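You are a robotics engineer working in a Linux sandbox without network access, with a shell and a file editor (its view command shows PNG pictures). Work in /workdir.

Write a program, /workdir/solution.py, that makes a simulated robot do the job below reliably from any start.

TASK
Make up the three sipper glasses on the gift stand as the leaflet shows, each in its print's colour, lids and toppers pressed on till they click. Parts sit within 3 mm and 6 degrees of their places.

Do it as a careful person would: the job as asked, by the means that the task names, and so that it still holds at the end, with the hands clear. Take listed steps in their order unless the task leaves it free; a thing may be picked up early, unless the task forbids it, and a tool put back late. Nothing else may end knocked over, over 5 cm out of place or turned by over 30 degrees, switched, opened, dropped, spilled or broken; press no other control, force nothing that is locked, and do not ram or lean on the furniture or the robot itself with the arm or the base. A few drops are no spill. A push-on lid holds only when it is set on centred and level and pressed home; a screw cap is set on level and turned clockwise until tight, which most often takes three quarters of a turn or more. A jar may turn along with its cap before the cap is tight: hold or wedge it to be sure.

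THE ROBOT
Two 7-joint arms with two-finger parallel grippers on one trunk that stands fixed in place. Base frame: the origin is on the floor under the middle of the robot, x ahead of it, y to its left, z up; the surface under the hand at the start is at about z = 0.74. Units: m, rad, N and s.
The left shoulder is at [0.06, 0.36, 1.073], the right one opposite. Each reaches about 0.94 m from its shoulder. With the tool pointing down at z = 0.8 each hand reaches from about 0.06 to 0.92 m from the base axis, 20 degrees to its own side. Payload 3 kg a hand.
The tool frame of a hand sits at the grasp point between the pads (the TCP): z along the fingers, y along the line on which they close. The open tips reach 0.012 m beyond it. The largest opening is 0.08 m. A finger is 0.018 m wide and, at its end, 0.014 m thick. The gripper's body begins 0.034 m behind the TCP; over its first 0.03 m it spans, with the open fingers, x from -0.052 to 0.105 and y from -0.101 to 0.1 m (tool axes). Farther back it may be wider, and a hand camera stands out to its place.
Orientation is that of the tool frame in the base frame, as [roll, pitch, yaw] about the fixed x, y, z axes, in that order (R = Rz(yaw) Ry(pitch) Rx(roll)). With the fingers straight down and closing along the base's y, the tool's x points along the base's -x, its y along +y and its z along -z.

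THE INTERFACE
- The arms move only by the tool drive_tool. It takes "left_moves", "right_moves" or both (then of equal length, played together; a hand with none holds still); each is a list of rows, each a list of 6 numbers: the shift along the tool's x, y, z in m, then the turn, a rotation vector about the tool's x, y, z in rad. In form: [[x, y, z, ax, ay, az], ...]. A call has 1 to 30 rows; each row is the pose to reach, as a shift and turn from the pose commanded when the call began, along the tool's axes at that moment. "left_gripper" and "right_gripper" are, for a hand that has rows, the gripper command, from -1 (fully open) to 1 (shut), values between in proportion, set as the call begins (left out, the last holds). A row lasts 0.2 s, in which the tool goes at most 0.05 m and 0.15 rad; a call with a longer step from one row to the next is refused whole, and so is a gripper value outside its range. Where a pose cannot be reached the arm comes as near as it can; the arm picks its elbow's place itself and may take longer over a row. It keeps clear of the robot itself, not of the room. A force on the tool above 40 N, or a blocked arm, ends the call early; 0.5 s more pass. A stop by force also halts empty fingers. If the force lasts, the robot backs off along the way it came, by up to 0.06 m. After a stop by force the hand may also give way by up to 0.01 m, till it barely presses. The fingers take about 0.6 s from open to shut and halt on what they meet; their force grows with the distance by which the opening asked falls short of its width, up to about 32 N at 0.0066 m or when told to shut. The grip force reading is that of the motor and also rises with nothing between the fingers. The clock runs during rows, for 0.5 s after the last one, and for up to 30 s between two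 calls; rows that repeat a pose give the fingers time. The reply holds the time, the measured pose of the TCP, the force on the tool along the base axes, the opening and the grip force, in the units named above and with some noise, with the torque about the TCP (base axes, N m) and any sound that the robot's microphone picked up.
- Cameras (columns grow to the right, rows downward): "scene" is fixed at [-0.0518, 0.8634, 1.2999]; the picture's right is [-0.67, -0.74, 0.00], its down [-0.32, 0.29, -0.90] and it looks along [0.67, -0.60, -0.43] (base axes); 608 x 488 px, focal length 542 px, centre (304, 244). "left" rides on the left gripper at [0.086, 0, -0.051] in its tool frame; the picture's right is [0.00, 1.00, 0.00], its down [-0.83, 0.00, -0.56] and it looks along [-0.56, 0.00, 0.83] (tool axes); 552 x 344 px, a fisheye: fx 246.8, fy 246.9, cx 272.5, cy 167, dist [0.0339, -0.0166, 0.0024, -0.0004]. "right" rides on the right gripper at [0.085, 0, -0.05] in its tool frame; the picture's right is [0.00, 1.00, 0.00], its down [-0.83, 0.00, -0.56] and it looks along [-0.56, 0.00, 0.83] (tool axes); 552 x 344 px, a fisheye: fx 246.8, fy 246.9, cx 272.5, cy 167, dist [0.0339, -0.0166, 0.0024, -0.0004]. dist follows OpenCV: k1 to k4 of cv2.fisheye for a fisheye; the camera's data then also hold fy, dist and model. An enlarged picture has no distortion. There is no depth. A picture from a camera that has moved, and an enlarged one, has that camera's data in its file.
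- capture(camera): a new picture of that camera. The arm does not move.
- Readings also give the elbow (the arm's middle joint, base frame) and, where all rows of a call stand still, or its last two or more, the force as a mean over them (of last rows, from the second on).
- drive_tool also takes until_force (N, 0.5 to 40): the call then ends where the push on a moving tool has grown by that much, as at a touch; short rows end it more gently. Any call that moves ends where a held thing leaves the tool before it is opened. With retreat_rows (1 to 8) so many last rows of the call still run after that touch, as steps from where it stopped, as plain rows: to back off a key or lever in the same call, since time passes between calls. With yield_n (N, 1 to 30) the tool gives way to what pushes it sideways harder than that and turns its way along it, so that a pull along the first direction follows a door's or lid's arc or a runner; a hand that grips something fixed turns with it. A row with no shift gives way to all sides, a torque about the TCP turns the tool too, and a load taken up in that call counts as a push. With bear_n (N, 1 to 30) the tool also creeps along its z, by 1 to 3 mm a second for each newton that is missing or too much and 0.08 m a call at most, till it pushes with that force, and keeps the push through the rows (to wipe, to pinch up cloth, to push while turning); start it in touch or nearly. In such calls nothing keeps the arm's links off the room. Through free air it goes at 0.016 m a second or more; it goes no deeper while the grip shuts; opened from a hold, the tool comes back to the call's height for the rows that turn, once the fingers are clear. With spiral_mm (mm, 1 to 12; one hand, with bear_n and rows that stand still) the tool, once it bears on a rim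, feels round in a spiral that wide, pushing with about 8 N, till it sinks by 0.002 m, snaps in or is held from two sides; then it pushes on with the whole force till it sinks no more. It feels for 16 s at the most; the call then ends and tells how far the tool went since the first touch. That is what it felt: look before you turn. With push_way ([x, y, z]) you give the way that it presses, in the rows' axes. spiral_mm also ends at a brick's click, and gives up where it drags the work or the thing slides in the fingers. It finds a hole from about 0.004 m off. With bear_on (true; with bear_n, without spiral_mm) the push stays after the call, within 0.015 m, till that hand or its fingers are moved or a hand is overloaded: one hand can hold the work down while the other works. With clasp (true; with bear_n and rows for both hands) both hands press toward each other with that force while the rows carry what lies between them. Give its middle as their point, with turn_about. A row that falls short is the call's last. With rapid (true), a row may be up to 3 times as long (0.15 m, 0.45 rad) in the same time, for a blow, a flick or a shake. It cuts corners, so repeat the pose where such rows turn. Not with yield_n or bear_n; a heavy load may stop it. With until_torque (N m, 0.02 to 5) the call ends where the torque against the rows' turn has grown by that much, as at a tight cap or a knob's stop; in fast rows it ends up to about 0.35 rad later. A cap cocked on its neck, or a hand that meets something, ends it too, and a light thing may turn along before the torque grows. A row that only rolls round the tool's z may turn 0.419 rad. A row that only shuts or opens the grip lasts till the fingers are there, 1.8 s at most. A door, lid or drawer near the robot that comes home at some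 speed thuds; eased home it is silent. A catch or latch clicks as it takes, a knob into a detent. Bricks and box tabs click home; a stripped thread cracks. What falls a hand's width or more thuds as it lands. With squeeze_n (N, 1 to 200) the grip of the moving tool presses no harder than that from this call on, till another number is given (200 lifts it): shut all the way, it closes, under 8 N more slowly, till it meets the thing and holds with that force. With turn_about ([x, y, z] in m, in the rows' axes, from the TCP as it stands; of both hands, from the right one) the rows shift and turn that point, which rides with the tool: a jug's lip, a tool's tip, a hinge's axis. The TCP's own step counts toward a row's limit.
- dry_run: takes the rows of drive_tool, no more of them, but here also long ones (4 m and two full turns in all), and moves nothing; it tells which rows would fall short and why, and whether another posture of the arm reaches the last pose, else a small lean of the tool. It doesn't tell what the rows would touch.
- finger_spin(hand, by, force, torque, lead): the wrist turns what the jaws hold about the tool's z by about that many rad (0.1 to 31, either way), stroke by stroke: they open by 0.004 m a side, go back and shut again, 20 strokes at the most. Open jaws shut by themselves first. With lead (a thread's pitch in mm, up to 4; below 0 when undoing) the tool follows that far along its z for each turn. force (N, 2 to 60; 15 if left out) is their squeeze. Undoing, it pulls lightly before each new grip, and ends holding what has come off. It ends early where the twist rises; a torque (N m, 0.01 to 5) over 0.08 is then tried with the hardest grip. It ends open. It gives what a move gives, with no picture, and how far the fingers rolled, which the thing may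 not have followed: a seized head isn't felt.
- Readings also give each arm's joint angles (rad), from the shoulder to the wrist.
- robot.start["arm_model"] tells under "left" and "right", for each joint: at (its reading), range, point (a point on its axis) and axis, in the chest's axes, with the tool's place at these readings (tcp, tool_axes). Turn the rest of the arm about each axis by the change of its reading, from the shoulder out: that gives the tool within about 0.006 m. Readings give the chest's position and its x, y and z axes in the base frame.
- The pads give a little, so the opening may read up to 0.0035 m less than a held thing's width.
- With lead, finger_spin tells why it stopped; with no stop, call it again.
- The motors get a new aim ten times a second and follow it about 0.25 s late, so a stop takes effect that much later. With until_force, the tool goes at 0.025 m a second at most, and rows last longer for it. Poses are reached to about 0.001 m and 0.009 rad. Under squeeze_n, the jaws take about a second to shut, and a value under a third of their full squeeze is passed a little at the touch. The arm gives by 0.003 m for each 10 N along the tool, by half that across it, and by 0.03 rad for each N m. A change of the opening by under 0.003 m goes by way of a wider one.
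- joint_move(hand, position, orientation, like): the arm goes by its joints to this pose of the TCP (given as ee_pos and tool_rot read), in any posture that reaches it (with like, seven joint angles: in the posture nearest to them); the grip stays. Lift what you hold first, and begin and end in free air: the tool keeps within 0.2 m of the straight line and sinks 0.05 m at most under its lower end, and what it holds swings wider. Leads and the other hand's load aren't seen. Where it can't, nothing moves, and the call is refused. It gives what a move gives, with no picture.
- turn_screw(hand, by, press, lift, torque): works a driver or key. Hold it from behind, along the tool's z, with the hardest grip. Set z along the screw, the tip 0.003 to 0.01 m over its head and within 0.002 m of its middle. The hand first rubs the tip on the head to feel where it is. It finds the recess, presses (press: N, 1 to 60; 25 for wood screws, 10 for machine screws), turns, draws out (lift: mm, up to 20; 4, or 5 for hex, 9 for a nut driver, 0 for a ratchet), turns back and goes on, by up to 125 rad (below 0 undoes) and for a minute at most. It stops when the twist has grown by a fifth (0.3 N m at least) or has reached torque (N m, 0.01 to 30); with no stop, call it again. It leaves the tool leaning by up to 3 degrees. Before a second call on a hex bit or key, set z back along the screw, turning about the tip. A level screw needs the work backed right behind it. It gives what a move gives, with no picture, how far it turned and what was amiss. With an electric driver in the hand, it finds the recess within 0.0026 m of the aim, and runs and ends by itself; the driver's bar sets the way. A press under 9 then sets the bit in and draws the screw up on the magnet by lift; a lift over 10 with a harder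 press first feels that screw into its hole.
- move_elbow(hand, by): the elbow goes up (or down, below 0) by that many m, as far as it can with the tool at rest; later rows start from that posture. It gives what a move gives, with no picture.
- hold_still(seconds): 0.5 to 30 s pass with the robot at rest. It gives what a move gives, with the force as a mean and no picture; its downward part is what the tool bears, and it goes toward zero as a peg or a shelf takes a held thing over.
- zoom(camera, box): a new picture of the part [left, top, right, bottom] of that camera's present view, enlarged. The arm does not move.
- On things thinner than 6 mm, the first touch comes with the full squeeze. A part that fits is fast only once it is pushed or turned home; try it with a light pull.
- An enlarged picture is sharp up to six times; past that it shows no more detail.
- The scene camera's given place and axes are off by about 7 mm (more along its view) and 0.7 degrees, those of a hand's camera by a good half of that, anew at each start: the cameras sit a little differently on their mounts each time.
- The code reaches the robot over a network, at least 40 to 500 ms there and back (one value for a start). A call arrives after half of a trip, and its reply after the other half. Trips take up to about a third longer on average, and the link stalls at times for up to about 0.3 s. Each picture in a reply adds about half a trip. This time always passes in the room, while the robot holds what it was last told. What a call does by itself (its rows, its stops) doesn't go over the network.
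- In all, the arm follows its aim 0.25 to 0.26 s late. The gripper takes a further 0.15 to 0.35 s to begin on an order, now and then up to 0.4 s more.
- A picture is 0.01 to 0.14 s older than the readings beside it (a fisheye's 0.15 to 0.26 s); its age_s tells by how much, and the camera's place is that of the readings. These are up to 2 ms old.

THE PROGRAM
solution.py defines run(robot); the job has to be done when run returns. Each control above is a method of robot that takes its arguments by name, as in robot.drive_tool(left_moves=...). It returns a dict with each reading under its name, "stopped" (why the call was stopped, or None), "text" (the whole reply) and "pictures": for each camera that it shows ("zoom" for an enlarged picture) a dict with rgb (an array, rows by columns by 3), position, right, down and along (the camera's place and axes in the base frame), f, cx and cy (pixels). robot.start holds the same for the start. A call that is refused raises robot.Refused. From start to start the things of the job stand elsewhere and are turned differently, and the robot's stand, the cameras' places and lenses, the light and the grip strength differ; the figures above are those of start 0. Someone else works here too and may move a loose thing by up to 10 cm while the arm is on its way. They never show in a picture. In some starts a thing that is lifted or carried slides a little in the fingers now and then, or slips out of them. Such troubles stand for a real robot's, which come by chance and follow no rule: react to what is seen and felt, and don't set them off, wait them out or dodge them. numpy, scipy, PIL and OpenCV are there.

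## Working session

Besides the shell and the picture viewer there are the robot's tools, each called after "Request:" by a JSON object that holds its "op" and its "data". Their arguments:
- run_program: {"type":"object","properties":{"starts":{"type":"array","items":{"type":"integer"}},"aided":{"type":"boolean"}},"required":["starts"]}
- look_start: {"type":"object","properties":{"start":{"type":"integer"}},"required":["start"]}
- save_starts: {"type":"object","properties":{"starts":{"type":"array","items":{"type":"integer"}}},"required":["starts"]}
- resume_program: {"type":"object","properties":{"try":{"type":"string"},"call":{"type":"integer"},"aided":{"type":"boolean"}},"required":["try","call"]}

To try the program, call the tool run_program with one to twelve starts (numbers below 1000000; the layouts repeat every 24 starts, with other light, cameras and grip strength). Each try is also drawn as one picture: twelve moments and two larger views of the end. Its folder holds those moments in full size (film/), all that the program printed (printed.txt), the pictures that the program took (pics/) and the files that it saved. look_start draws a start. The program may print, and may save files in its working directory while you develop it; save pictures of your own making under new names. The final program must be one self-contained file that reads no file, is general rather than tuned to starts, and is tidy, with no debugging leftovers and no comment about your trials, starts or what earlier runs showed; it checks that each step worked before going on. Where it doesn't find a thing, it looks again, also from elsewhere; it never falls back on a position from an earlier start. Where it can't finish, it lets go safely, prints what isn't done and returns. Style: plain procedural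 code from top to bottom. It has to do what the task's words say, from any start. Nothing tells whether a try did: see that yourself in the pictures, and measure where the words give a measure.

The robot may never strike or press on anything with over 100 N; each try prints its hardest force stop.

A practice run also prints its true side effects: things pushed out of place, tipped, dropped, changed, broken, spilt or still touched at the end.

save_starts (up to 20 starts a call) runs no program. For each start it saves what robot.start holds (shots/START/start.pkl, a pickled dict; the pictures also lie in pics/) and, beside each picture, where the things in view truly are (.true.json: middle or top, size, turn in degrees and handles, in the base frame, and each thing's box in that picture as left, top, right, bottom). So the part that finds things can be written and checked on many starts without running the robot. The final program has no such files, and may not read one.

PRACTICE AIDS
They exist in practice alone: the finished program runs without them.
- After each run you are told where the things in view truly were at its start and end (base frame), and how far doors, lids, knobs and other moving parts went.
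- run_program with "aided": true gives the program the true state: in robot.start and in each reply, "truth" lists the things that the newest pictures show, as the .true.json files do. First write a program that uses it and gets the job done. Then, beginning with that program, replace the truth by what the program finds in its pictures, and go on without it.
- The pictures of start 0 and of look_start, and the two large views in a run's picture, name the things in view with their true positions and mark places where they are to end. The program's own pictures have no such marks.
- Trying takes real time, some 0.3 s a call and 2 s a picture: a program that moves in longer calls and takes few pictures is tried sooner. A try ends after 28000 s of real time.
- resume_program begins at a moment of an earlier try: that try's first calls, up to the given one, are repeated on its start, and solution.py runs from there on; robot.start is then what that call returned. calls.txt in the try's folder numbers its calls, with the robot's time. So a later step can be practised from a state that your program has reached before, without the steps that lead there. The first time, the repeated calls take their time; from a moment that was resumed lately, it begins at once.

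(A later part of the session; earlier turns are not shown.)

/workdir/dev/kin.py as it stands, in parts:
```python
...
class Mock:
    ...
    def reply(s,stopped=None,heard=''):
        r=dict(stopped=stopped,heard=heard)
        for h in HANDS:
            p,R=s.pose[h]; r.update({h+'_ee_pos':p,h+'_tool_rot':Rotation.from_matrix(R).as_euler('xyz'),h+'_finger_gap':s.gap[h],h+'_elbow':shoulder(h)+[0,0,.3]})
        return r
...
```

```bash
cd /workdir; sed -i "s/h+'_finger_gap':s.gap\[h\],/h+'_finger_gap':s.gap[h],h+'_gripper_force':30,/" dev/kin.py; sed -i 's/set_fingers(hand, \([^)]*\))/drive(hand, [measured(hand)] * 3, \1)/g' dev/dbg.py; grep -n "check_grip\|track" dev/kin.py | cut -c1-200; sed -n 100,135p dev/kin.py | cut -c1-170 | grep -n "def \|=lambda" ; timeout 300 ./py dev/kin.py 5 4 2>&1 | tail -5 | cut -c1-160
```

```text
122:  best_match=lambda pics,gs,sh,*a,**k:seen(gs[0],np.linalg.norm(sh,axis=1).max()+.004),track=lambda pics,part,gs,sh,*a:seen(part,np.linalg.norm(sh,axis=1).max()+.02),
10:def true(part):
12:    t=min(c,key=lambda t:np.linalg.norm(t['p']-part['p'])); return t
13:def seen(part,reach):
17:def noisy(t,colour): return dict(thing(t['kind'],colour,t['p']+rng.normal(0,.001,3),turn(rng.normal(0,.01,3))@t['R']),score=.6)
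18:def find_(pics,kind,colour,known,prop=None):
20:def zoom_(hand,*a): W.pics+=1; return dict(hand=hand,pose=measured(hand),gap=finger_gap(hand))
21:g.update(zoom=zoom_,zoom_on=zoom_,develop=lambda p:p,measure_mounts=lambda:False,find_table=lambda p:W.table,find_leaflet=lambda p:W.leaflet,find_mats=lambda *a:W.mats,
22:  find_stand=lambda p:dict(W.T[STAND]),find=find_,views_of=lambda p,q:p,blanked=lambda p,m:p,cover=lambda *a:0,
23:  best_match=lambda pics,gs,sh,*a,**k:seen(gs[0],np.linalg.norm(sh,axis=1).max()+.004),track=lambda pics,part,gs,sh,*a:seen(part,np.linalg.norm(sh,axis=1).max()+.02),
24:  either_way_up=lambda pics,part,*a:seen(part,.012),fit=lambda pics,part,*a,**k:seen(part,.003),print_marks=lambda v,gl:np.array([200.*(c==true(gl)['colour']) for c in CO
25:def wrap(name):
26:    def d(f): o=g[name]; g[name]=lambda *a,**k:f(o,*a,**k)
28:def desc(h,P): return '%s%d/%d'%(h[0],np.degrees(wrist_turn(h,*P)),angle(P[1][:,2],-UP)*np.sign(P[1][2,0]))
30:def _(o,key,early):
    return sqrt(add.reduce(s, axis=axis, keepdims=keepdims))
                ~~~~~~~~~~^^^^^^^^^^^^^^^^^^^^^^^^^^^^^^^^^
numpy.exceptions.AxisError: axis 1 is out of bounds for array of dimension 1

good 0 of 4
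```

```bash
cd /workdir; sed -i "s/track=lambda pics,part,gs,sh,\*a:seen(part,np.linalg.norm(sh,axis=1).max()+.02)/track=lambda pics,part,ss,*a:seen(part,np.linalg.norm(ss[-1][1],axis=1).max()+.02)/" dev/kin.py; timeout 300 ./py dev/kin.py 5 4 2>&1 | tail -5 | cut -c1-160; timeout 200 ./py dev/kin.py 100 3 1 1 2>&1 | tail -4 | cut -c1-160;  mkdir -p old/v27; cp dev/p?.py dev/dbg.py old/v27/; ./mk dbg
```

```text
ok   5 L5 16s sv1 glasspu t90 l-4/22>44/9 R90|glasspu t90 l40/41>-126/-50|topperye t88 r-156/-21>-41/50 R19  
ok   6 L6 14s sv1 lidpu t0 l17/30>29/29 R0  
ok   7 L7 12s sv1 glassye t89 l-70/43>76/-50|topperpi t3 r-10/-19>7/-19 R0|topperye t0 r-3/0>-22/0 R0  
ok   8 L8 13s sv1 topperye* t0 l-158/20>-70/19 R0|bootpu t1 l-196/38>24/40 R0  
good 4 of 4
good 3 of 3
1913 solution.py
```

Request:
{"op": "run_program", "data": {"starts": [72,73,74,75,76,77,78,79,80,81,82,83]}}

```text
start 72: the program ran to its end; ended at 1935 s after 1118 calls; force stops 0; side effects: none; picture: runs/028_start72/film.png
truly, at the start (base frame, m): gift stand middle [0.61, 0.184, 0.749], turned -92.0 degrees; purple glass boot middle [0.514, 0.532, 0.76], turned -149.0 degrees; sipper glass middle [0.633, 0.629, 0.783], turned 149.0 degrees; purple straw middle [0.732, -0.156, 0.815], turned 3.0 degrees; pink glass boot middle [0.876, 0.575, 0.751], turned -132.0 degrees; sipper glass middle [0.666, 0.5, 0.792], turned -128.0 degrees; pink straw middle [0.553, -0.165, 0.815], turned 3.0 degrees; yellow glass boot middle [0.463, 0.351, 0.757], turned -117.0 degrees; sipper glass middle [0.743, 0.273, 0.783], turned -153.0 degrees; yellow straw middle [0.642, -0.161, 0.815], turned 3.0 degrees; purple sipper lid middle [0.439, 0.024, 0.749], turned 77.0 degrees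; purple straw topper middle [0.559, 0.016, 0.758], turned 54.0 degrees; pink sipper lid middle [0.512, 0.107, 0.749], turned 73.0 degrees; pink straw topper middle [0.497, -0.142, 0.752], turned 45.0 degrees; yellow sipper lid middle [0.693, -0.255, 0.749], turned 171.0 degrees; yellow straw topper middle [0.516, -0.185, 0.758], turned 111.0 degrees
truly, at the end (base frame, m): gift stand middle [0.609, 0.184, 0.749], turned -92.0 degrees; purple glass boot middle [0.611, 0.267, 0.763], turned 179.0 degrees; sipper glass middle [0.611, 0.267, 0.798], turned 148.0 degrees; purple straw middle [0.61, 0.267, 0.826], turned 17.0 degrees; pink glass boot middle [0.609, 0.183, 0.763], turned -150.0 degrees; sipper glass middle [0.609, 0.183, 0.798], turned -175.0 degrees; pink straw middle [0.615, 0.222, 0.756], turned -106.0 degrees; yellow glass boot middle [0.606, 0.103, 0.763], turned -91.0 degrees; sipper glass middle [0.605, 0.103, 0.798], turned 175.0 degrees; yellow straw middle [0.642, -0.161, 0.815], turned 3.0 degrees; purple sipper lid middle [0.611, 0.267, 0.843], turned 102.0 degrees; purple straw topper middle [0.559, 0.016, 0.758], turned 54.0 degrees; pink sipper lid middle [0.609, 0.183, 0.843], turned 26.0 degrees; pink straw topper middle [0.497, -0.142, 0.752], turned 44.0 degrees; yellow sipper lid middle [0.605, 0.103, 0.843], turned 169.0 degrees; yellow straw topper middle [0.515, -0.185, 0.758], turned 111.0 degrees
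Not done: the pink straw is not in its place.
Not done: the yellow straw is not in its place.
Not done: the purple topper is not in its place.
Not done: the pink topper is not in its place.
Not done: the yellow topper is not in its place.

start 73: the program ran to its end; ended at 1242 s after 700 calls; force stops 0; side effects: none; picture: runs/028_start73/film.png
truly, at the start (base frame, m): gift stand middle [0.705, 0.213, 0.749], turned -94.0 degrees; purple glass boot middle [0.715, 0.387, 0.758], turned 95.0 degrees; sipper glass middle [0.805, 0.278, 0.783], turned 76.0 degrees; purple straw middle [0.786, -0.175, 0.815], turned 0.0 degrees; pink glass boot middle [0.652, 0.511, 0.76], turned -79.0 degrees; sipper glass middle [0.565, 0.309, 0.783], turned 173.0 degrees; pink straw middle [0.606, -0.175, 0.815], turned 0.0 degrees; yellow glass boot middle [0.575, 0.107, 0.751], turned 2.0 degrees; sipper glass middle [0.597, 0.626, 0.783], turned -12.0 degrees; yellow straw middle [0.696, -0.175, 0.815], turned 0.0 degrees; purple sipper lid middle [0.659, -0.02, 0.758], turned -112.0 degrees; purple straw topper middle [0.867, 0.101, 0.749], turned 155.0 degrees; pink sipper lid middle [0.577, -0.262, 0.749], turned -122.0 degrees; pink straw topper middle [0.845, -0.087, 0.749], turned -28.0 degrees; yellow sipper lid middle [0.751, -0.263, 0.749], turned -42.0 degrees; yellow straw topper middle [0.535, -0.008, 0.749], turned -55.0 degrees
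truly, at the end (base frame, m): gift stand middle [0.704, 0.213, 0.749], turned -93.0 degrees; purple glass boot middle [0.709, 0.295, 0.763], turned 37.0 degrees; sipper glass middle [0.709, 0.295, 0.798], turned 73.0 degrees; purple straw middle [0.708, 0.295, 0.826], turned -94.0 degrees; pink glass boot middle [0.705, 0.213, 0.763], turned -89.0 degrees; sipper glass middle [0.705, 0.213, 0.798], turned 139.0 degrees; pink straw middle [0.704, 0.214, 0.826], turned 40.0 degrees; yellow glass boot middle [0.7, 0.13, 0.763], turned 17.0 degrees; sipper glass middle [0.7, 0.129, 0.798], turned -75.0 degrees; yellow straw middle [0.699, 0.128, 0.826], turned 12.0 degrees; purple sipper lid middle [0.709, 0.295, 0.843], turned -87.0 degrees; purple straw topper middle [0.708, 0.295, 0.891], turned 146.0 degrees; pink sipper lid middle [0.705, 0.213, 0.843], turned -173.0 degrees; pink straw topper middle [0.704, 0.214, 0.891], turned -33.0 degrees; yellow sipper lid middle [0.7, 0.129, 0.843], turned -63.0 degrees; yellow straw topper middle [0.699, 0.129, 0.891], turned -33.0 degrees

start 74: the program ran to its end; ended at 1114 s after 690 calls; force stops 0; side effects: none; picture: runs/028_start74/film.png
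truly, at the start (base frame, m): gift stand middle [0.716, 0.192, 0.749], turned -5.0 degrees; purple glass boot middle [0.802, 0.611, 0.751], turned 83.0 degrees; sipper glass middle [0.581, 0.626, 0.783], turned -78.0 degrees; purple straw middle [0.786, -0.175, 0.815], turned 0.0 degrees; pink glass boot middle [0.818, 0.326, 0.751], turned 105.0 degrees; sipper glass middle [0.7, 0.497, 0.792], turned -172.0 degrees; pink straw middle [0.606, -0.175, 0.815], turned 0.0 degrees; yellow glass boot middle [0.83, 0.451, 0.76], turned 82.0 degrees; sipper glass middle [0.53, 0.348, 0.783], turned 72.0 degrees; yellow straw middle [0.696, -0.175, 0.815], turned 0.0 degrees; purple sipper lid middle [0.733, -0.347, 0.749], turned 24.0 degrees; purple straw topper middle [0.856, -0.226, 0.749], turned 68.0 degrees; pink sipper lid middle [0.532, 0.202, 0.749], turned -147.0 degrees; pink straw topper middle [0.844, -0.099, 0.749], turned -24.0 degrees; yellow sipper lid middle [0.772, 0.016, 0.756], turned 117.0 degrees; yellow straw topper middle [0.556, -0.233, 0.749], turned -84.0 degrees
truly, at the end (base frame, m): gift stand middle [0.715, 0.191, 0.749], turned -5.0 degrees; purple glass boot middle [0.633, 0.198, 0.763], turned 63.0 degrees; sipper glass middle [0.633, 0.199, 0.798], turned -129.0 degrees; purple straw middle [0.633, 0.198, 0.826], turned 28.0 degrees; pink glass boot middle [0.716, 0.192, 0.763], turned 114.0 degrees; sipper glass middle [0.716, 0.192, 0.798], turned 167.0 degrees; pink straw middle [0.717, 0.193, 0.826], turned 41.0 degrees; yellow glass boot middle [0.797, 0.185, 0.763], turned 47.0 degrees; sipper glass middle [0.796, 0.185, 0.798], turned 52.0 degrees; yellow straw middle [0.796, 0.185, 0.826], turned 25.0 degrees; purple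 sipper lid middle [0.633, 0.199, 0.843], turned 58.0 degrees; purple straw topper middle [0.633, 0.198, 0.891], turned 115.0 degrees; pink sipper lid middle [0.716, 0.192, 0.843], turned -167.0 degrees; pink straw topper middle [0.717, 0.192, 0.891], turned 55.0 degrees; yellow sipper lid middle [0.796, 0.185, 0.843], turned 119.0 degrees; yellow straw topper middle [0.798, 0.186, 0.891], turned 55.0 degrees

start 75: the program ran to its end; ended at 2450 s after 1312 calls; force stops 0; side effects: none; picture: runs/028_start75/film.png
truly, at the start (base frame, m): gift stand middle [0.785, 0.153, 0.749], turned 104.0 degrees; purple glass boot middle [0.584, 0.44, 0.755], turned 174.0 degrees; sipper glass middle [0.745, 0.471, 0.792], turned -30.0 degrees; purple straw middle [0.836, -0.225, 0.815], turned 0.0 degrees; pink glass boot middle [0.839, 0.435, 0.76], turned 35.0 degrees; sipper glass middle [0.647, 0.559, 0.783], turned 4.0 degrees; pink straw middle [0.656, -0.225, 0.815], turned 0.0 degrees; yellow glass boot middle [0.63, 0.306, 0.758], turned 171.0 degrees; sipper glass middle [0.828, 0.576, 0.783], turned 29.0 degrees; yellow straw middle [0.746, -0.225, 0.815], turned 0.0 degrees; purple sipper lid middle [0.621, 0.08, 0.749], turned -77.0 degrees; purple straw topper middle [0.586, -0.186, 0.749], turned -101.0 degrees; pink sipper lid middle [0.661, -0.083, 0.758], turned 32.0 degrees; pink straw topper middle [0.683, -0.32, 0.749], turned 17.0 degrees; yellow sipper lid middle [0.795, -0.36, 0.749], turned -167.0 degrees; yellow straw topper middle [0.688, -0.017, 0.749], turned 83.0 degrees
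truly, at the end (base frame, m): gift stand middle [0.785, 0.153, 0.749], turned 105.0 degrees; purple glass boot middle [0.805, 0.073, 0.763], turned -2.0 degrees; sipper glass middle [0.806, 0.072, 0.798], turned -61.0 degrees; purple straw middle [0.805, 0.072, 0.826], turned -61.0 degrees; pink glass boot middle [0.785, 0.154, 0.763], turned 65.0 degrees; sipper glass middle [0.786, 0.154, 0.798], turned -27.0 degrees; pink straw middle [0.786, 0.154, 0.826], turned 124.0 degrees; yellow glass boot middle [0.765, 0.231, 0.763], turned -136.0 degrees; sipper glass middle [0.765, 0.231, 0.798], turned -16.0 degrees; yellow straw middle [0.746, -0.225, 0.815], turned 1.0 degrees; purple sipper lid middle [0.806, 0.072, 0.843], turned -47.0 degrees; purple straw topper middle [0.586, -0.186, 0.749], turned -101.0 degrees; pink sipper lid middle [0.786, 0.154, 0.843], turned 52.0 degrees; pink straw topper middle [0.683, -0.32, 0.749], turned 17.0 degrees; yellow sipper lid middle [0.765, 0.231, 0.843], turned -121.0 degrees; yellow straw topper middle [0.688, -0.017, 0.749], turned 83.0 degrees
Not done: the yellow straw is not in its place.
Not done: the purple topper is not in its place.
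Not done: the pink topper is not in its place.
Not done: the yellow topper is not in its place.

start 76: the program ran to its end; ended at 1352 s after 770 calls; force stops 0; side effects: none; picture: runs/028_start76/film.png
truly, at the start (base frame, m): gift stand middle [0.614, 0.17, 0.749], turned 104.0 degrees; purple glass boot middle [0.761, 0.606, 0.751], turned -147.0 degrees; sipper glass middle [0.689, 0.474, 0.792], turned -113.0 degrees; purple straw middle [0.686, -0.175, 0.815], turned 0.0 degrees; pink glass boot middle [0.748, 0.22, 0.751], turned -30.0 degrees; sipper glass middle [0.541, 0.63, 0.783], turned 150.0 degrees; pink straw middle [0.506, -0.175, 0.815], turned 0.0 degrees; yellow glass boot middle [0.631, 0.355, 0.758], turned -174.0 degrees; sipper glass middle [0.535, 0.545, 0.792], turned 176.0 degrees; yellow straw middle [0.596, -0.175, 0.815], turned 0.0 degrees; purple sipper lid middle [0.594, -0.065, 0.758], turned 124.0 degrees; purple straw topper middle [0.441, 0.27, 0.749], turned 172.0 degrees; pink sipper lid middle [0.582, -0.277, 0.749], turned -161.0 degrees; pink straw topper middle [0.47, 0.155, 0.749], turned 5.0 degrees; yellow sipper lid middle [0.779, -0.302, 0.749], turned 177.0 degrees; yellow straw topper middle [0.466, -0.19, 0.758], turned 117.0 degrees
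truly, at the end (base frame, m): gift stand middle [0.614, 0.17, 0.749], turned 104.0 degrees; purple glass boot middle [0.633, 0.09, 0.763], turned 161.0 degrees; sipper glass middle [0.633, 0.09, 0.798], turned -164.0 degrees; purple straw middle [0.632, 0.091, 0.826], turned 29.0 degrees; pink glass boot middle [0.614, 0.17, 0.763], turned -31.0 degrees; sipper glass middle [0.615, 0.17, 0.798], turned 59.0 degrees; pink straw middle [0.614, 0.171, 0.826], turned 29.0 degrees; yellow glass boot middle [0.594, 0.25, 0.763], turned -118.0 degrees; sipper glass middle [0.594, 0.25, 0.798], turned 130.0 degrees; yellow straw middle [0.593, 0.25, 0.826], turned -15.0 degrees; purple sipper lid middle [0.633, 0.091, 0.843], turned 150.0 degrees; purple straw topper middle [0.632, 0.091, 0.891], turned 164.0 degrees; pink sipper lid middle [0.615, 0.17, 0.843], turned -178.0 degrees; pink straw topper middle [0.614, 0.17, 0.891], turned -16.0 degrees; yellow sipper lid middle [0.594, 0.25, 0.843], turned -145.0 degrees; yellow straw topper middle [0.594, 0.25, 0.891], turned 102.0 degrees

start 77: the program ran to its end; ended at 1551 s after 978 calls; force stops 0; side effects: none; picture: runs/028_start77/film.png
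truly, at the start (base frame, m): gift stand middle [0.4, 0.213, 0.749], turned 83.0 degrees; purple glass boot middle [0.565, 0.618, 0.758], turned 3.0 degrees; sipper glass middle [0.703, 0.494, 0.765], turned 95.0 degrees; purple straw middle [0.586, -0.175, 0.815], turned 0.0 degrees; pink glass boot middle [0.513, 0.122, 0.751], turned -74.0 degrees; sipper glass middle [0.428, 0.588, 0.792], turned -157.0 degrees; pink straw middle [0.406, -0.175, 0.815], turned 0.0 degrees; yellow glass boot middle [0.571, 0.298, 0.751], turned 95.0 degrees; sipper glass middle [0.693, 0.582, 0.783], turned -33.0 degrees; yellow straw middle [0.496, -0.175, 0.815], turned 0.0 degrees; purple sipper lid middle [0.624, 0.026, 0.754], turned -97.0 degrees; purple straw topper middle [0.645, -0.059, 0.749], turned -2.0 degrees; pink sipper lid middle [0.629, 0.123, 0.749], turned -92.0 degrees; pink straw topper middle [0.332, 0.005, 0.749], turned 90.0 degrees; yellow sipper lid middle [0.473, -0.334, 0.749], turned -9.0 degrees; yellow straw topper middle [0.645, -0.119, 0.753], turned -92.0 degrees
truly, at the end (base frame, m): gift stand middle [0.4, 0.213, 0.749], turned 83.0 degrees; purple glass boot middle [0.391, 0.132, 0.763], turned -30.0 degrees; sipper glass middle [0.392, 0.132, 0.798], turned -145.0 degrees; purple straw middle [0.587, -0.175, 0.815], turned 0.0 degrees; pink glass boot middle [0.399, 0.213, 0.763], turned -67.0 degrees; sipper glass middle [0.399, 0.212, 0.798], turned 122.0 degrees; pink straw middle [0.406, -0.175, 0.815], turned 0.0 degrees; yellow glass boot middle [0.41, 0.294, 0.763], turned 88.0 degrees; sipper glass middle [0.41, 0.293, 0.798], turned -100.0 degrees; yellow straw middle [0.496, -0.175, 0.815], turned 0.0 degrees; purple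 sipper lid middle [0.392, 0.131, 0.843], turned -103.0 degrees; purple straw topper middle [0.645, -0.059, 0.749], turned -2.0 degrees; pink sipper lid middle [0.399, 0.212, 0.843], turned -84.0 degrees; pink straw topper middle [0.332, 0.005, 0.749], turned 90.0 degrees; yellow sipper lid middle [0.41, 0.293, 0.843], turned 77.0 degrees; yellow straw topper middle [0.645, -0.119, 0.753], turned -92.0 degrees
Not done: the purple straw is not in its place.
Not done: the pink straw is not in its place.
Not done: the yellow straw is not in its place.
Not done: the purple topper is not in its place.
Not done: the pink topper is not in its place.
Not done: the yellow topper is not in its place.

start 78: the program ran to its end; ended at 987 s after 694 calls; force stops 0; side effects: none; picture: runs/028_start78/film.png
truly, at the start (base frame, m): gift stand middle [0.622, 0.183, 0.749], turned 93.0 degrees; purple glass boot middle [0.598, 0.367, 0.759], turned 120.0 degrees; sipper glass middle [0.74, 0.507, 0.792], turned -101.0 degrees; purple straw middle [0.686, -0.175, 0.815], turned 0.0 degrees; pink glass boot middle [0.473, 0.516, 0.758], turned 52.0 degrees; sipper glass middle [0.461, 0.23, 0.783], turned -100.0 degrees; pink straw middle [0.506, -0.175, 0.815], turned 0.0 degrees; yellow glass boot middle [0.48, 0.421, 0.759], turned 96.0 degrees; sipper glass middle [0.653, 0.518, 0.792], turned -71.0 degrees; yellow straw middle [0.596, -0.175, 0.815], turned 0.0 degrees; purple sipper lid middle [0.719, 0.178, 0.749], turned -170.0 degrees; purple straw topper middle [0.626, -0.3, 0.749], turned -144.0 degrees; pink sipper lid middle [0.458, 0.031, 0.75], turned -24.0 degrees; pink straw topper middle [0.65, -0.113, 0.758], turned -134.0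 degrees; yellow sipper lid middle [0.475, 0.119, 0.749], turned -70.0 degrees; yellow straw topper middle [0.727, -0.188, 0.758], turned -9.0 degrees
truly, at the end (base frame, m): gift stand middle [0.622, 0.184, 0.749], turned 93.0 degrees; purple glass boot middle [0.624, 0.102, 0.763], turned 156.0 degrees; sipper glass middle [0.624, 0.102, 0.798], turned -143.0 degrees; purple straw middle [0.623, 0.102, 0.826], turned 17.0 degrees; pink glass boot middle [0.622, 0.184, 0.763], turned 19.0 degrees; sipper glass middle [0.622, 0.184, 0.798], turned -127.0 degrees; pink straw middle [0.621, 0.184, 0.826], turned 33.0 degrees; yellow glass boot middle [0.618, 0.264, 0.763], turned 45.0 degrees; sipper glass middle [0.618, 0.263, 0.798], turned -127.0 degrees; yellow straw middle [0.617, 0.263, 0.826], turned 32.0 degrees; purple sipper lid middle [0.624, 0.102, 0.843], turned 103.0 degrees; purple straw topper middle [0.624, 0.102, 0.891], turned -87.0 degrees; pink sipper lid middle [0.622, 0.184, 0.843], turned -2.0 degrees; pink straw topper middle [0.621, 0.184, 0.891], turned -87.0 degrees; yellow sipper lid middle [0.618, 0.263, 0.843], turned -75.0 degrees; yellow straw topper middle [0.619, 0.265, 0.891], turned -147.0 degrees

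start 79: the program ran to its end; ended at 1554 s after 989 calls; force stops 0; side effects: none; picture: runs/028_start79/film.png
truly, at the start (base frame, m): gift stand middle [0.817, 0.185, 0.749], turned -98.0 degrees; purple glass boot middle [0.904, 0.541, 0.751], turned 0.0 degrees; sipper glass middle [0.578, 0.608, 0.783], turned 174.0 degrees; purple straw middle [0.786, -0.175, 0.815], turned 0.0 degrees; pink glass boot middle [0.566, 0.249, 0.751], turned -7.0 degrees; sipper glass middle [0.617, 0.472, 0.792], turned -117.0 degrees; pink straw middle [0.606, -0.175, 0.815], turned 0.0 degrees; yellow glass boot middle [0.601, 0.349, 0.757], turned -77.0 degrees; sipper glass middle [0.702, 0.3, 0.765], turned 4.0 degrees; yellow straw middle [0.696, -0.175, 0.815], turned 0.0 degrees; purple sipper lid middle [0.55, -0.028, 0.755], turned -49.0 degrees; purple straw topper middle [0.612, -0.119, 0.758], turned -88.0 degrees; pink sipper lid middle [0.669, 0.005, 0.758], turned 122.0 degrees; pink straw topper middle [0.825, -0.062, 0.758], turned -147.0 degrees; yellow sipper lid middle [0.587, 0.077, 0.749], turned -174.0 degrees; yellow straw topper middle [0.68, -0.331, 0.749], turned 127.0 degrees
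truly, at the end (base frame, m): gift stand middle [0.817, 0.185, 0.749], turned -98.0 degrees; purple glass boot middle [0.828, 0.266, 0.763], turned 20.0 degrees; sipper glass middle [0.829, 0.265, 0.798], turned 166.0 degrees; purple straw middle [0.828, 0.266, 0.826], turned 22.0 degrees; pink glass boot middle [0.817, 0.184, 0.763], turned -22.0 degrees; sipper glass middle [0.817, 0.183, 0.798], turned 41.0 degrees; pink straw middle [0.817, 0.184, 0.826], turned 80.0 degrees; yellow glass boot middle [0.806, 0.103, 0.763], turned -72.0 degrees; sipper glass middle [0.806, 0.103, 0.798], turned 137.0 degrees; yellow straw middle [0.805, 0.103, 0.826], turned -23.0 degrees; purple sipper lid middle [0.829, 0.265, 0.843], turned -65.0 degrees; purple straw topper middle [0.828, 0.266, 0.891], turned -38.0 degrees; pink sipper lid middle [0.817, 0.183, 0.843], turned 128.0 degrees; pink straw topper middle [0.815, 0.181, 0.891], turned -159.0 degrees; yellow sipper lid middle [0.806, 0.103, 0.843], turned -168.0 degrees; yellow straw topper middle [0.805, 0.103, 0.891], turned -159.0 degrees

start 80: the program ran to its end; ended at 1191 s after 662 calls; force stops 0; side effects: none; picture: runs/028_start80/film.png
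truly, at the start (base frame, m): gift stand middle [0.723, 0.165, 0.749], turned -63.0 degrees; purple glass boot middle [0.94, 0.415, 0.751], turned 149.0 degrees; sipper glass middle [0.67, 0.34, 0.783], turned -91.0 degrees; purple straw middle [0.786, -0.175, 0.815], turned 0.0 degrees; pink glass boot middle [0.77, 0.562, 0.758], turned 164.0 degrees; sipper glass middle [0.512, 0.59, 0.783], turned -32.0 degrees; pink straw middle [0.606, -0.175, 0.815], turned 0.0 degrees; yellow glass boot middle [0.747, 0.391, 0.76], turned 111.0 degrees; sipper glass middle [0.584, 0.414, 0.792], turned -156.0 degrees; yellow straw middle [0.696, -0.175, 0.815], turned 0.0 degrees; purple sipper lid middle [0.713, -0.129, 0.758], turned 0.0 degrees; purple straw topper middle [0.586, 0.104, 0.749], turned -113.0 degrees; pink sipper lid middle [0.534, -0.048, 0.749], turned -5.0 degrees; pink straw topper middle [0.863, -0.065, 0.749], turned -20.0 degrees; yellow sipper lid middle [0.632, -0.255, 0.749], turned -58.0 degrees; yellow straw topper middle [0.851, 0.052, 0.749], turned -180.0 degrees
truly, at the end (base frame, m): gift stand middle [0.722, 0.164, 0.749], turned -63.0 degrees; purple glass boot middle [0.685, 0.238, 0.763], turned 69.0 degrees; sipper glass middle [0.685, 0.237, 0.798], turned -93.0 degrees; purple straw middle [0.684, 0.237, 0.826], turned 12.0 degrees; pink glass boot middle [0.723, 0.165, 0.763], turned -145.0 degrees; sipper glass middle [0.724, 0.165, 0.798], turned -79.0 degrees; pink straw middle [0.724, 0.165, 0.826], turned 28.0 degrees; yellow glass boot middle [0.759, 0.092, 0.763], turned 93.0 degrees; sipper glass middle [0.759, 0.092, 0.798], turned 171.0 degrees; yellow straw middle [0.758, 0.093, 0.826], turned 13.0 degrees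; purple sipper lid middle [0.685, 0.237, 0.843], turned 69.0 degrees; purple straw topper middle [0.685, 0.237, 0.891], turned -122.0 degrees; pink sipper lid middle [0.724, 0.165, 0.843], turned 19.0 degrees; pink straw topper middle [0.726, 0.165, 0.891], turned -3.0 degrees; yellow sipper lid middle [0.759, 0.092, 0.843], turned -104.0 degrees; yellow straw topper middle [0.759, 0.092, 0.891], turned -123.0 degrees

start 81: the program ran to its end; ended at 1219 s after 720 calls; force stops 0; side effects: none; picture: runs/028_start81/film.png
truly, at the start (base frame, m): gift stand middle [0.616, 0.085, 0.749], turned -90.0 degrees; purple glass boot middle [0.745, 0.471, 0.756], turned -72.0 degrees; sipper glass middle [0.489, 0.528, 0.765], turned 174.0 degrees; purple straw middle [0.66, -0.313, 0.815], turned -1.0 degrees; pink glass boot middle [0.737, 0.202, 0.751], turned -117.0 degrees; sipper glass middle [0.436, 0.188, 0.783], turned 77.0 degrees; pink straw middle [0.48, -0.31, 0.815], turned -1.0 degrees; yellow glass boot middle [0.495, 0.064, 0.751], turned 114.0 degrees; sipper glass middle [0.588, 0.534, 0.765], turned 180.0 degrees; yellow straw middle [0.57, -0.312, 0.815], turned -1.0 degrees; purple sipper lid middle [0.518, 0.169, 0.749], turned -171.0 degrees; purple straw topper middle [0.599, -0.271, 0.758], turned -10.0 degrees; pink sipper lid middle [0.733, 0.105, 0.749], turned -44.0 degrees; pink straw topper middle [0.78, -0.271, 0.749], turned 67.0 degrees; yellow sipper lid middle [0.658, -0.129, 0.758], turned 147.0 degrees; yellow straw topper middle [0.471, -0.087, 0.749], turned 45.0 degrees
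truly, at the end (base frame, m): gift stand middle [0.616, 0.085, 0.749], turned -90.0 degrees; purple glass boot middle [0.617, 0.167, 0.763], turned -148.0 degrees; sipper glass middle [0.617, 0.167, 0.798], turned -113.0 degrees; purple straw middle [0.617, 0.167, 0.826], turned 45.0 degrees; pink glass boot middle [0.616, 0.085, 0.763], turned -117.0 degrees; sipper glass middle [0.616, 0.086, 0.798], turned 62.0 degrees; pink straw middle [0.617, 0.086, 0.826], turned 30.0 degrees; yellow glass boot middle [0.616, 0.004, 0.763], turned 103.0 degrees; sipper glass middle [0.616, 0.005, 0.798], turned -95.0 degrees; yellow straw middle [0.615, 0.005, 0.826], turned 30.0 degrees; purple sipper lid middle [0.617, 0.167, 0.843], turned 142.0 degrees; purple straw topper middle [0.617, 0.167, 0.891], turned -30.0 degrees; pink sipper lid middle [0.616, 0.086, 0.843], turned 64.0 degrees; pink straw topper middle [0.616, 0.086, 0.891], turned 89.0 degrees; yellow sipper lid middle [0.616, 0.005, 0.843], turned 132.0 degrees; yellow straw topper middle [0.615, 0.005, 0.891], turned 29.0 degrees

start 82: the program ran to its end; ended at 2083 s after 1111 calls; force stops 0; side effects: none; picture: runs/028_start82/film.png
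truly, at the start (base frame, m): gift stand middle [0.599, 0.18, 0.749], turned 117.0 degrees; purple glass boot middle [0.547, 0.381, 0.76], turned 103.0 degrees; sipper glass middle [0.629, 0.463, 0.792], turned 26.0 degrees; purple straw middle [0.797, -0.165, 0.815], turned 4.0 degrees; pink glass boot middle [0.852, 0.409, 0.751], turned 159.0 degrees; sipper glass middle [0.576, 0.579, 0.783], turned 7.0 degrees; pink straw middle [0.618, -0.176, 0.815], turned 4.0 degrees; yellow glass boot middle [0.757, 0.232, 0.751], turned -120.0 degrees; sipper glass middle [0.659, 0.594, 0.783], turned 96.0 degrees; yellow straw middle [0.708, -0.171, 0.815], turned 4.0 degrees; purple sipper lid middle [0.797, 0.1, 0.749], turned 77.0 degrees; purple straw topper middle [0.726, 0.066, 0.749], turned 118.0 degrees; pink sipper lid middle [0.776, -0.273, 0.749], turned 159.0 degrees; pink straw topper middle [0.803, 0.01, 0.758], turned 18.0 degrees; yellow sipper lid middle [0.591, -0.09, 0.758], turned 93.0 degrees; yellow straw topper middle [0.665, -0.312, 0.749], turned 18.0 degrees
truly, at the end (base frame, m): gift stand middle [0.599, 0.18, 0.749], turned 117.0 degrees; purple glass boot middle [0.636, 0.107, 0.763], turned 58.0 degrees; sipper glass middle [0.637, 0.107, 0.798], turned -7.0 degrees; purple straw middle [0.637, 0.107, 0.826], turned -58.0 degrees; pink glass boot middle [0.6, 0.18, 0.763], turned -173.0 degrees; sipper glass middle [0.599, 0.18, 0.798], turned -41.0 degrees; pink straw middle [0.617, -0.176, 0.815], turned 3.0 degrees; yellow glass boot middle [0.561, 0.253, 0.763], turned -122.0 degrees; sipper glass middle [0.561, 0.254, 0.798], turned 63.0 degrees; yellow straw middle [0.708, -0.171, 0.815], turned 4.0 degrees; purple sipper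 lid middle [0.637, 0.107, 0.843], turned 61.0 degrees; purple straw topper middle [0.726, 0.066, 0.749], turned 118.0 degrees; pink sipper lid middle [0.599, 0.18, 0.843], turned 160.0 degrees; pink straw topper middle [0.803, 0.01, 0.758], turned 18.0 degrees; yellow sipper lid middle [0.561, 0.254, 0.843], turned 105.0 degrees; yellow straw topper middle [0.665, -0.312, 0.749], turned 18.0 degrees
Not done: the pink straw is not in its place.
Not done: the yellow straw is not in its place.
Not done: the purple topper is not in its place.
Not done: the pink topper is not in its place.
Not done: the yellow topper is not in its place.

start 83: the program ran to its end; ended at 1501 s after 796 calls; force stops 0; side effects: none; picture: runs/028_start83/film.png
truly, at the start (base frame, m): gift stand middle [0.511, 0.202, 0.749], turned 104.0 degrees; purple glass boot middle [0.379, 0.155, 0.751], turned 76.0 degrees; sipper glass middle [0.63, 0.249, 0.783], turned -81.0 degrees; purple straw middle [0.54, -0.172, 0.815], turned 0.0 degrees; pink glass boot middle [0.622, 0.403, 0.758], turned 149.0 degrees; sipper glass middle [0.374, 0.336, 0.783], turned -28.0 degrees; pink straw middle [0.36, -0.173, 0.815], turned 0.0 degrees; yellow glass boot middle [0.382, 0.068, 0.751], turned 160.0 degrees; sipper glass middle [0.793, 0.478, 0.783], turned -109.0 degrees; yellow straw middle [0.45, -0.172, 0.815], turned 0.0 degrees; purple sipper lid middle [0.388, 0.249, 0.749], turned -178.0 degrees; purple straw topper middle [0.548, -0.074, 0.758], turned 71.0 degrees; pink sipper lid middle [0.443, -0.288, 0.749], turned 173.0 degrees; pink straw topper middle [0.766, -0.111, 0.749], turned 178.0 degrees; yellow sipper lid middle [0.647, 0.142, 0.749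], turned 12.0 degrees; yellow straw topper middle [0.644, -0.003, 0.749], turned 108.0 degrees
truly, at the end (base frame, m): gift stand middle [0.511, 0.202, 0.749], turned 104.0 degrees; purple glass boot middle [0.531, 0.122, 0.763], turned 73.0 degrees; sipper glass middle [0.532, 0.122, 0.798], turned -99.0 degrees; purple straw middle [0.531, 0.122, 0.826], turned 13.0 degrees; pink glass boot middle [0.511, 0.202, 0.763], turned 132.0 degrees; sipper glass middle [0.511, 0.203, 0.798], turned -46.0 degrees; pink straw middle [0.511, 0.204, 0.826], turned 43.0 degrees; yellow glass boot middle [0.491, 0.281, 0.763], turned 160.0 degrees; sipper glass middle [0.491, 0.28, 0.798], turned -139.0 degrees; yellow straw middle [0.492, 0.28, 0.826], turned 44.0 degrees; purple sipper lid middle [0.532, 0.122, 0.843], turned 125.0 degrees; purple straw topper middle [0.532, 0.122, 0.891], turned 104.0 degrees; pink sipper lid middle [0.511, 0.203, 0.843], turned -175.0 degrees; pink straw topper middle [0.511, 0.204, 0.891], turned 164.0 degrees; yellow sipper lid middle [0.491, 0.28, 0.843], turned 43.0 degrees; yellow straw topper middle [0.492, 0.28, 0.891], turned 103.0 degrees
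```

```bash
cd /workdir; for s in 77 82 75 72; do echo "== $s"; grep -E "straw" runs/028_start$s/log.txt | grep -v "PICK\|examine\|stock" | cut -c6-150 | sed "s/[(',)]//g; s/  */ /g" | head -14; done
```

```text
== 77
 790 !! pick failed straw purple right -21/0 > -23/0 lid purple gap 0.0078 F 7.0 off [ 0.7 0.1 -0.8] held [ 0.7 0. 55.2]
 876 !! pick failed straw purple right 4/0 > -12/0 lid purple gap 0.0077 F 7.2 off [-1.5 0.1 -0.2] held [-1.3 0. 55.8]
 960 !! pick failed straw purple right -48/0 > -19/0 lid purple gap 0.0077 F 8.0 off [ 0. 0.7 -0.2] held [ 0.8 0. 55.8]
1047 !! pick failed straw purple right 26/0 > -19/0 lid purple gap 0.0074 F 9.7 off [-0.7 0.4 -0.1] held [-0.6 0. 55.9]
1138 !! pick failed straw purple left -22/0 > -9/0 lid purple gap 0.0077 F 9.5 off [0.6 0.1 0.7] held [ 0.1 0. 56.7]
1223 !! pick failed straw purple right 50/0 > -11/0 lid purple gap 0.0078 F 8.2 off [ 1. 1.2 -0.4] held [ 0.5 0. 55.6]
1311 !! pick failed straw purple right -71/0 > -12/0 lid purple gap 0.0076 F 8.4 off [-0.4 -0.6 0.3] held [-0.4 0. 56.3]
1400 !! pick failed straw purple right -100/0 > -11/0 lid purple gap 0.0076 F 8.3 off [ 0.4 -0.6 0. ] held [-0.6 0. 56. ]
1491 !! pick failed straw purple left -48/0 > -21/0 lid purple gap 0.0076 F 8.6 off [0.1 1.7 1. ] held [-1.7 0. 57. ]
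== 82
 686 !! pick failed straw purple right -21/0 > -24/0 lid purple gap 0.0082 F 6.5 off [0.3 0.2 0.5] held [ 0.5 0. 56.5]
 777 !! pick failed straw purple right 1/0 > -17/0 lid purple gap 0.0076 F 8.7 off [-0.7 -0.8 -0.1] held [-0.9 0. 55.9]
 871 !! pick failed straw purple right -44/0 > -17/0 lid purple gap 0.0079 F 7.5 off [-0.3 1.6 0.3] held [ 1.1 0. 56.3]
 963 !! pick failed straw purple right 28/0 > -19/0 lid purple gap 0.0075 F 8.1 off [ 0.3 -0.5 1.5] held [ 0.5 0. 57.5]
1055 !! pick failed straw purple right -64/0 > -23/0 lid purple gap 0.0073 F 7.9 off [ 0.1 0.3 -0.5] held [ 0.5 0. 55.5]
1150 !! pick failed straw purple right 56/0 > -21/0 lid purple gap 0.0077 F 8.8 off [ 0.8 -0.1 0. ] held [ 0.6 0. 56. ]
1243 picked straw purple right -104/0 > -17/0 lid purple gap 0.0074 F 22.9 off [1.4 0.1 0.5] held [-0.5 0. 56.5]
1248 grip pur straw sc39 tilt0.3 at [0.686 0.11 0.923] shift [-0.6 0.8 0.3] turn 0.5 d058
1263 PUSH straw purple True 0.0 [ 0.1 0.4 -0.9] 
1267 sits True pur straw sc61 tilt0.3 at [0.636 0.108 0.825] off [-0.7 -0.6 -0.1]
1296 !! pick failed straw pink right -15/0 > -16/0 lid pink gap 0.0077 F 6.8 off [-1.4 -0.2 0.2] held [-1.5 0. 56.2]
1387 !! pick failed straw pink right 5/0 > -10/0 lid pink gap 0.0077 F 8.0 off [-0.5 -0.2 -1.8] held [-0.5 0. 54.2]
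1475 !! pick failed straw pink right -41/0 > -12/0 lid pink gap 0.0078 F 8.6 off [ 0.1 0.3 -0.5] held [ 0.5 0. 55.5]
1566 !! pick failed straw pink right 32/0 > -13/0 lid pink gap 0.0074 F 8.5 off [-0.2 -0.8 0.6] held [ 0. 0. 56.6]
== 75
 780 !! pick failed straw purple right -27/-29 > -7/-30 lid purple gap 0.0076 F 7.9 off [ 2. -1.9 1.3] held [28.9 0. 49.6]
 875 !! pick failed straw purple right 44/-30 > -9/-30 lid purple gap 0.0077 F 8.2 off [0.1 0.7 1. ] held [28.3 0. 49.4]
 973 picked straw purple right -82/-29 > -1/-29 lid purple gap 0.0078 F 16.6 off [-1. -0.4 -0. ] held [27.8 0. 48.6]
 979 grip pur straw sc51 tilt0.2 at [0.805 0.121 0.94 ] shift [ 0.8 1. -0.6] turn 0.3 d059
 993 PUSH straw purple True 0.0 [ 0.2 0.1 -0.7] 
 997 sits True pur straw sc51 tilt1.6 at [0.803 0.073 0.825] off [-1.5 -0.4 -1.1]
1032 !! pick failed straw pink left -2/-10 > -16/-9 lid pink gap 0.0076 F 7.1 off [-0.9 0.3 -0.1] held [ 8.9 0. 55.2]
1123 !! pick failed straw pink left -26/-10 > -10/-9 lid pink gap 0.0077 F 7.3 off [ 0.8 -0. 0.5] held [ 8.4 0. 56.3]
1213 !! pick failed straw pink left 24/-10 > -20/-9 lid pink gap 0.0075 F 7.3 off [-0. 0.7 0.2] held [ 7.4 0. 56.3]
1308 !! pick failed straw pink left -43/-19 > -13/-20 lid pink gap 0.0077 F 5.8 off [-0.6 -1.3 -0.2] held [20.5 0. 52. ]
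1402 !! pick failed straw pink left 47/-20 > -11/-20 lid pink gap 0.0078 F 8.3 off [ 2.1 0. -0.1] held [21.3 0. 51.8]
1495 !! pick failed straw pink left -144/10 > -83/9 lid pink gap 0.0076 F 7.3 off [ 0.9 0.3 -0.8] held [-6.1 0. 56.5]
1593 picked straw pink left -173/10 > -82/9 lid pink gap 0.0074 F 16.5 off [-3.4 -0.1 -0.8] held [-6.8 0. 54.8]
1599 !! grip pin straw sc58 tilt2.0 at [0.738 0.13 0.913] shift [-2.4 -2. 13.1] turn 1.9 d069
== 72
 886 picked straw purple left 0/-19 > -13/-20 lid purple gap 0.0075 F 12.5 off [-0. -0.6 1.4] held [20.1 0. 53.7]
 893 grip pur straw sc58 tilt0.3 at [0.623 0.221 0.932] shift [-0.4 0.5 -0.1] turn 0.2 d058
 910 PUSH straw purple True 0.0 [-0.9 0. -1. ] 
 915 sits True pur straw sc56 tilt1.2 at [0.61 0.267 0.827] off [-1.8 0.1 -0.6]
 952 !! pick failed straw pink left -11/0 > -12/0 lid pink gap 0.0076 F 7.8 off [ 0. -0.2 1. ] held [ 0.1 0. 57. ]
1052 !! pick failed straw pink left 10/0 > -20/0 lid pink gap 0.008 F 8.5 off [-0.6 -0.1 -0.7] held [-0.4 0. 55.3]
1155 !! pick failed straw pink left -59/0 > -14/0 lid pink gap 0.0077 F 6.0 off [ 0.4 0.5 -1. ] held [-0.7 0. 55. ]
1256 !! pick failed straw pink left 32/0 > -13/0 lid pink gap 0.0078 F 9.8 off [ 0.1 1.6 -0.4] held [-0.6 0. 55.6]
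1357 picked straw pink left -80/0 > -21/0 lid pink gap 0.0076 F 10.3 off [ 0.1 -0.5 0.5] held [ 0.5 0. 56.5]
1364 !! put aside straw pink holds False
1528 !! pick failed straw pink left -1/39 > -65/40 rest90 gap 0.0072 F 8.3 off [-0.6 -0. 0.6] held [34.3 0. 45.3]
1605 !! no job straw pink
1741 !! no job straw pink
1864 !! no job straw pink
```

```bash
cd /workdir; grep -hE "picked|pick failed" runs/028_start*/log.txt | python3 -c "
import sys,re,collections,numpy as np
d=collections.defaultdict(list)
for l in sys.stdin:
    m=re.search(r\"\('(\w+)'.* gap ([\d.]+) F ([\d.]+)\",l)
    if float(m[2])>0.003: d[m[1]].append(float(m[3]))
for k,v in d.items(): print(k,len(v),np.percentile(v,[0,5,25,50,75,100]).round())
"; for s in 73 74 76 78 79 80 81 83; do echo -n "$s: "; grep -E "pick(ed| failed) \('(straw|topper)" runs/028_start$s/log.txt | grep -oE " F [0-9.]+" | tr -d 'F\n'; echo; done; sed -n '/1357/,/1606/p' runs/028_start72/log.txt | cut -c6-170 | sed "s/[(',)]//g; s/  */ /g" | head -14
```

```text
boot 37 [20. 21. 26. 33. 36. 38.]
glass 40 [20. 21. 26. 34. 38. 39.]
lid 37 [20. 20. 23. 32. 36. 38.]
straw 82 [ 6.  6.  8.  9. 17. 39.]
topper 31 [29. 30. 31. 36. 36. 38.]
73:   30.1  31.4  21.3  22.9  30.3  29.6  30.2  29.0  29.9
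74:   25.1  22.5  22.7  35.7  36.0  35.9  36.6
76:   15.7  14.0  8.9  6.7  6.7  13.3  32.3  32.6  32.9
78:   19.8  11.7  24.9  30.4  31.2  30.6
79:   31.6  6.3  13.6  28.0  12.7  13.8  27.5  36.3  35.7  35.2  34.7  36.1
80:   37.6  29.6  27.5  19.8  37.4  37.5  36.6
81:   39.2  27.3  26.9  35.8  36.5  36.9
83:   13.0  31.2  32.4  36.8  36.0  35.9
 952 !! pick failed straw pink left -11/0 > -12/0 lid pink gap 0.0076 F 7.8 off [ 0. -0.2 1. ] held [ 0.1 0. 57. ]
 998 !! stock [ 0.398 1.088 -0.51 0.682] missing [] s-:69 spi:54 sye:51 tpu:57 tpi:37/70 tye:51
1021 PICK straw pink 
1037 examine left pin straw sc70 tilt0.0 at [ 0.553 -0.165 0.815] moved 0.8 d062
1052 !! pick failed straw pink left 10/0 > -20/0 lid pink gap 0.008 F 8.5 off [-0.6 -0.1 -0.7] held [-0.4 0. 55.3]
1098 !! stock [ 0.398 1.088 -0.51 0.682] missing [] s-:69 spi:55 sye:51 tpu:53 tpi:38/69 tye:52
1123 PICK straw pink 
1140 examine left pin straw sc69 tilt0.1 at [ 0.553 -0.165 0.815] moved 0.7 d063
1155 !! pick failed straw pink left -59/0 > -14/0 lid pink gap 0.0077 F 6.0 off [ 0.4 0.5 -1. ] held [-0.7 0. 55. ]
1203 !! stock [ 0.398 1.088 -0.51 0.682] missing [] s-:69 spi:54 sye:51 tpu:53 tpi:37/70 tye:51
1226 PICK straw pink 
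1241 examine left pin straw sc70 tilt0.1 at [ 0.554 -0.165 0.815] moved 0.7 d064
1256 !! pick failed straw pink left 32/0 > -13/0 lid pink gap 0.0078 F 9.8 off [ 0.1 1.6 -0.4] held [-0.6 0. 55.6]
1301 !! stock [ 0.398 1.088 -0.51 0.682] missing [] s-:69 spi:50 sye:48 tpu:56 tpi:37/69 tye:52/8
```

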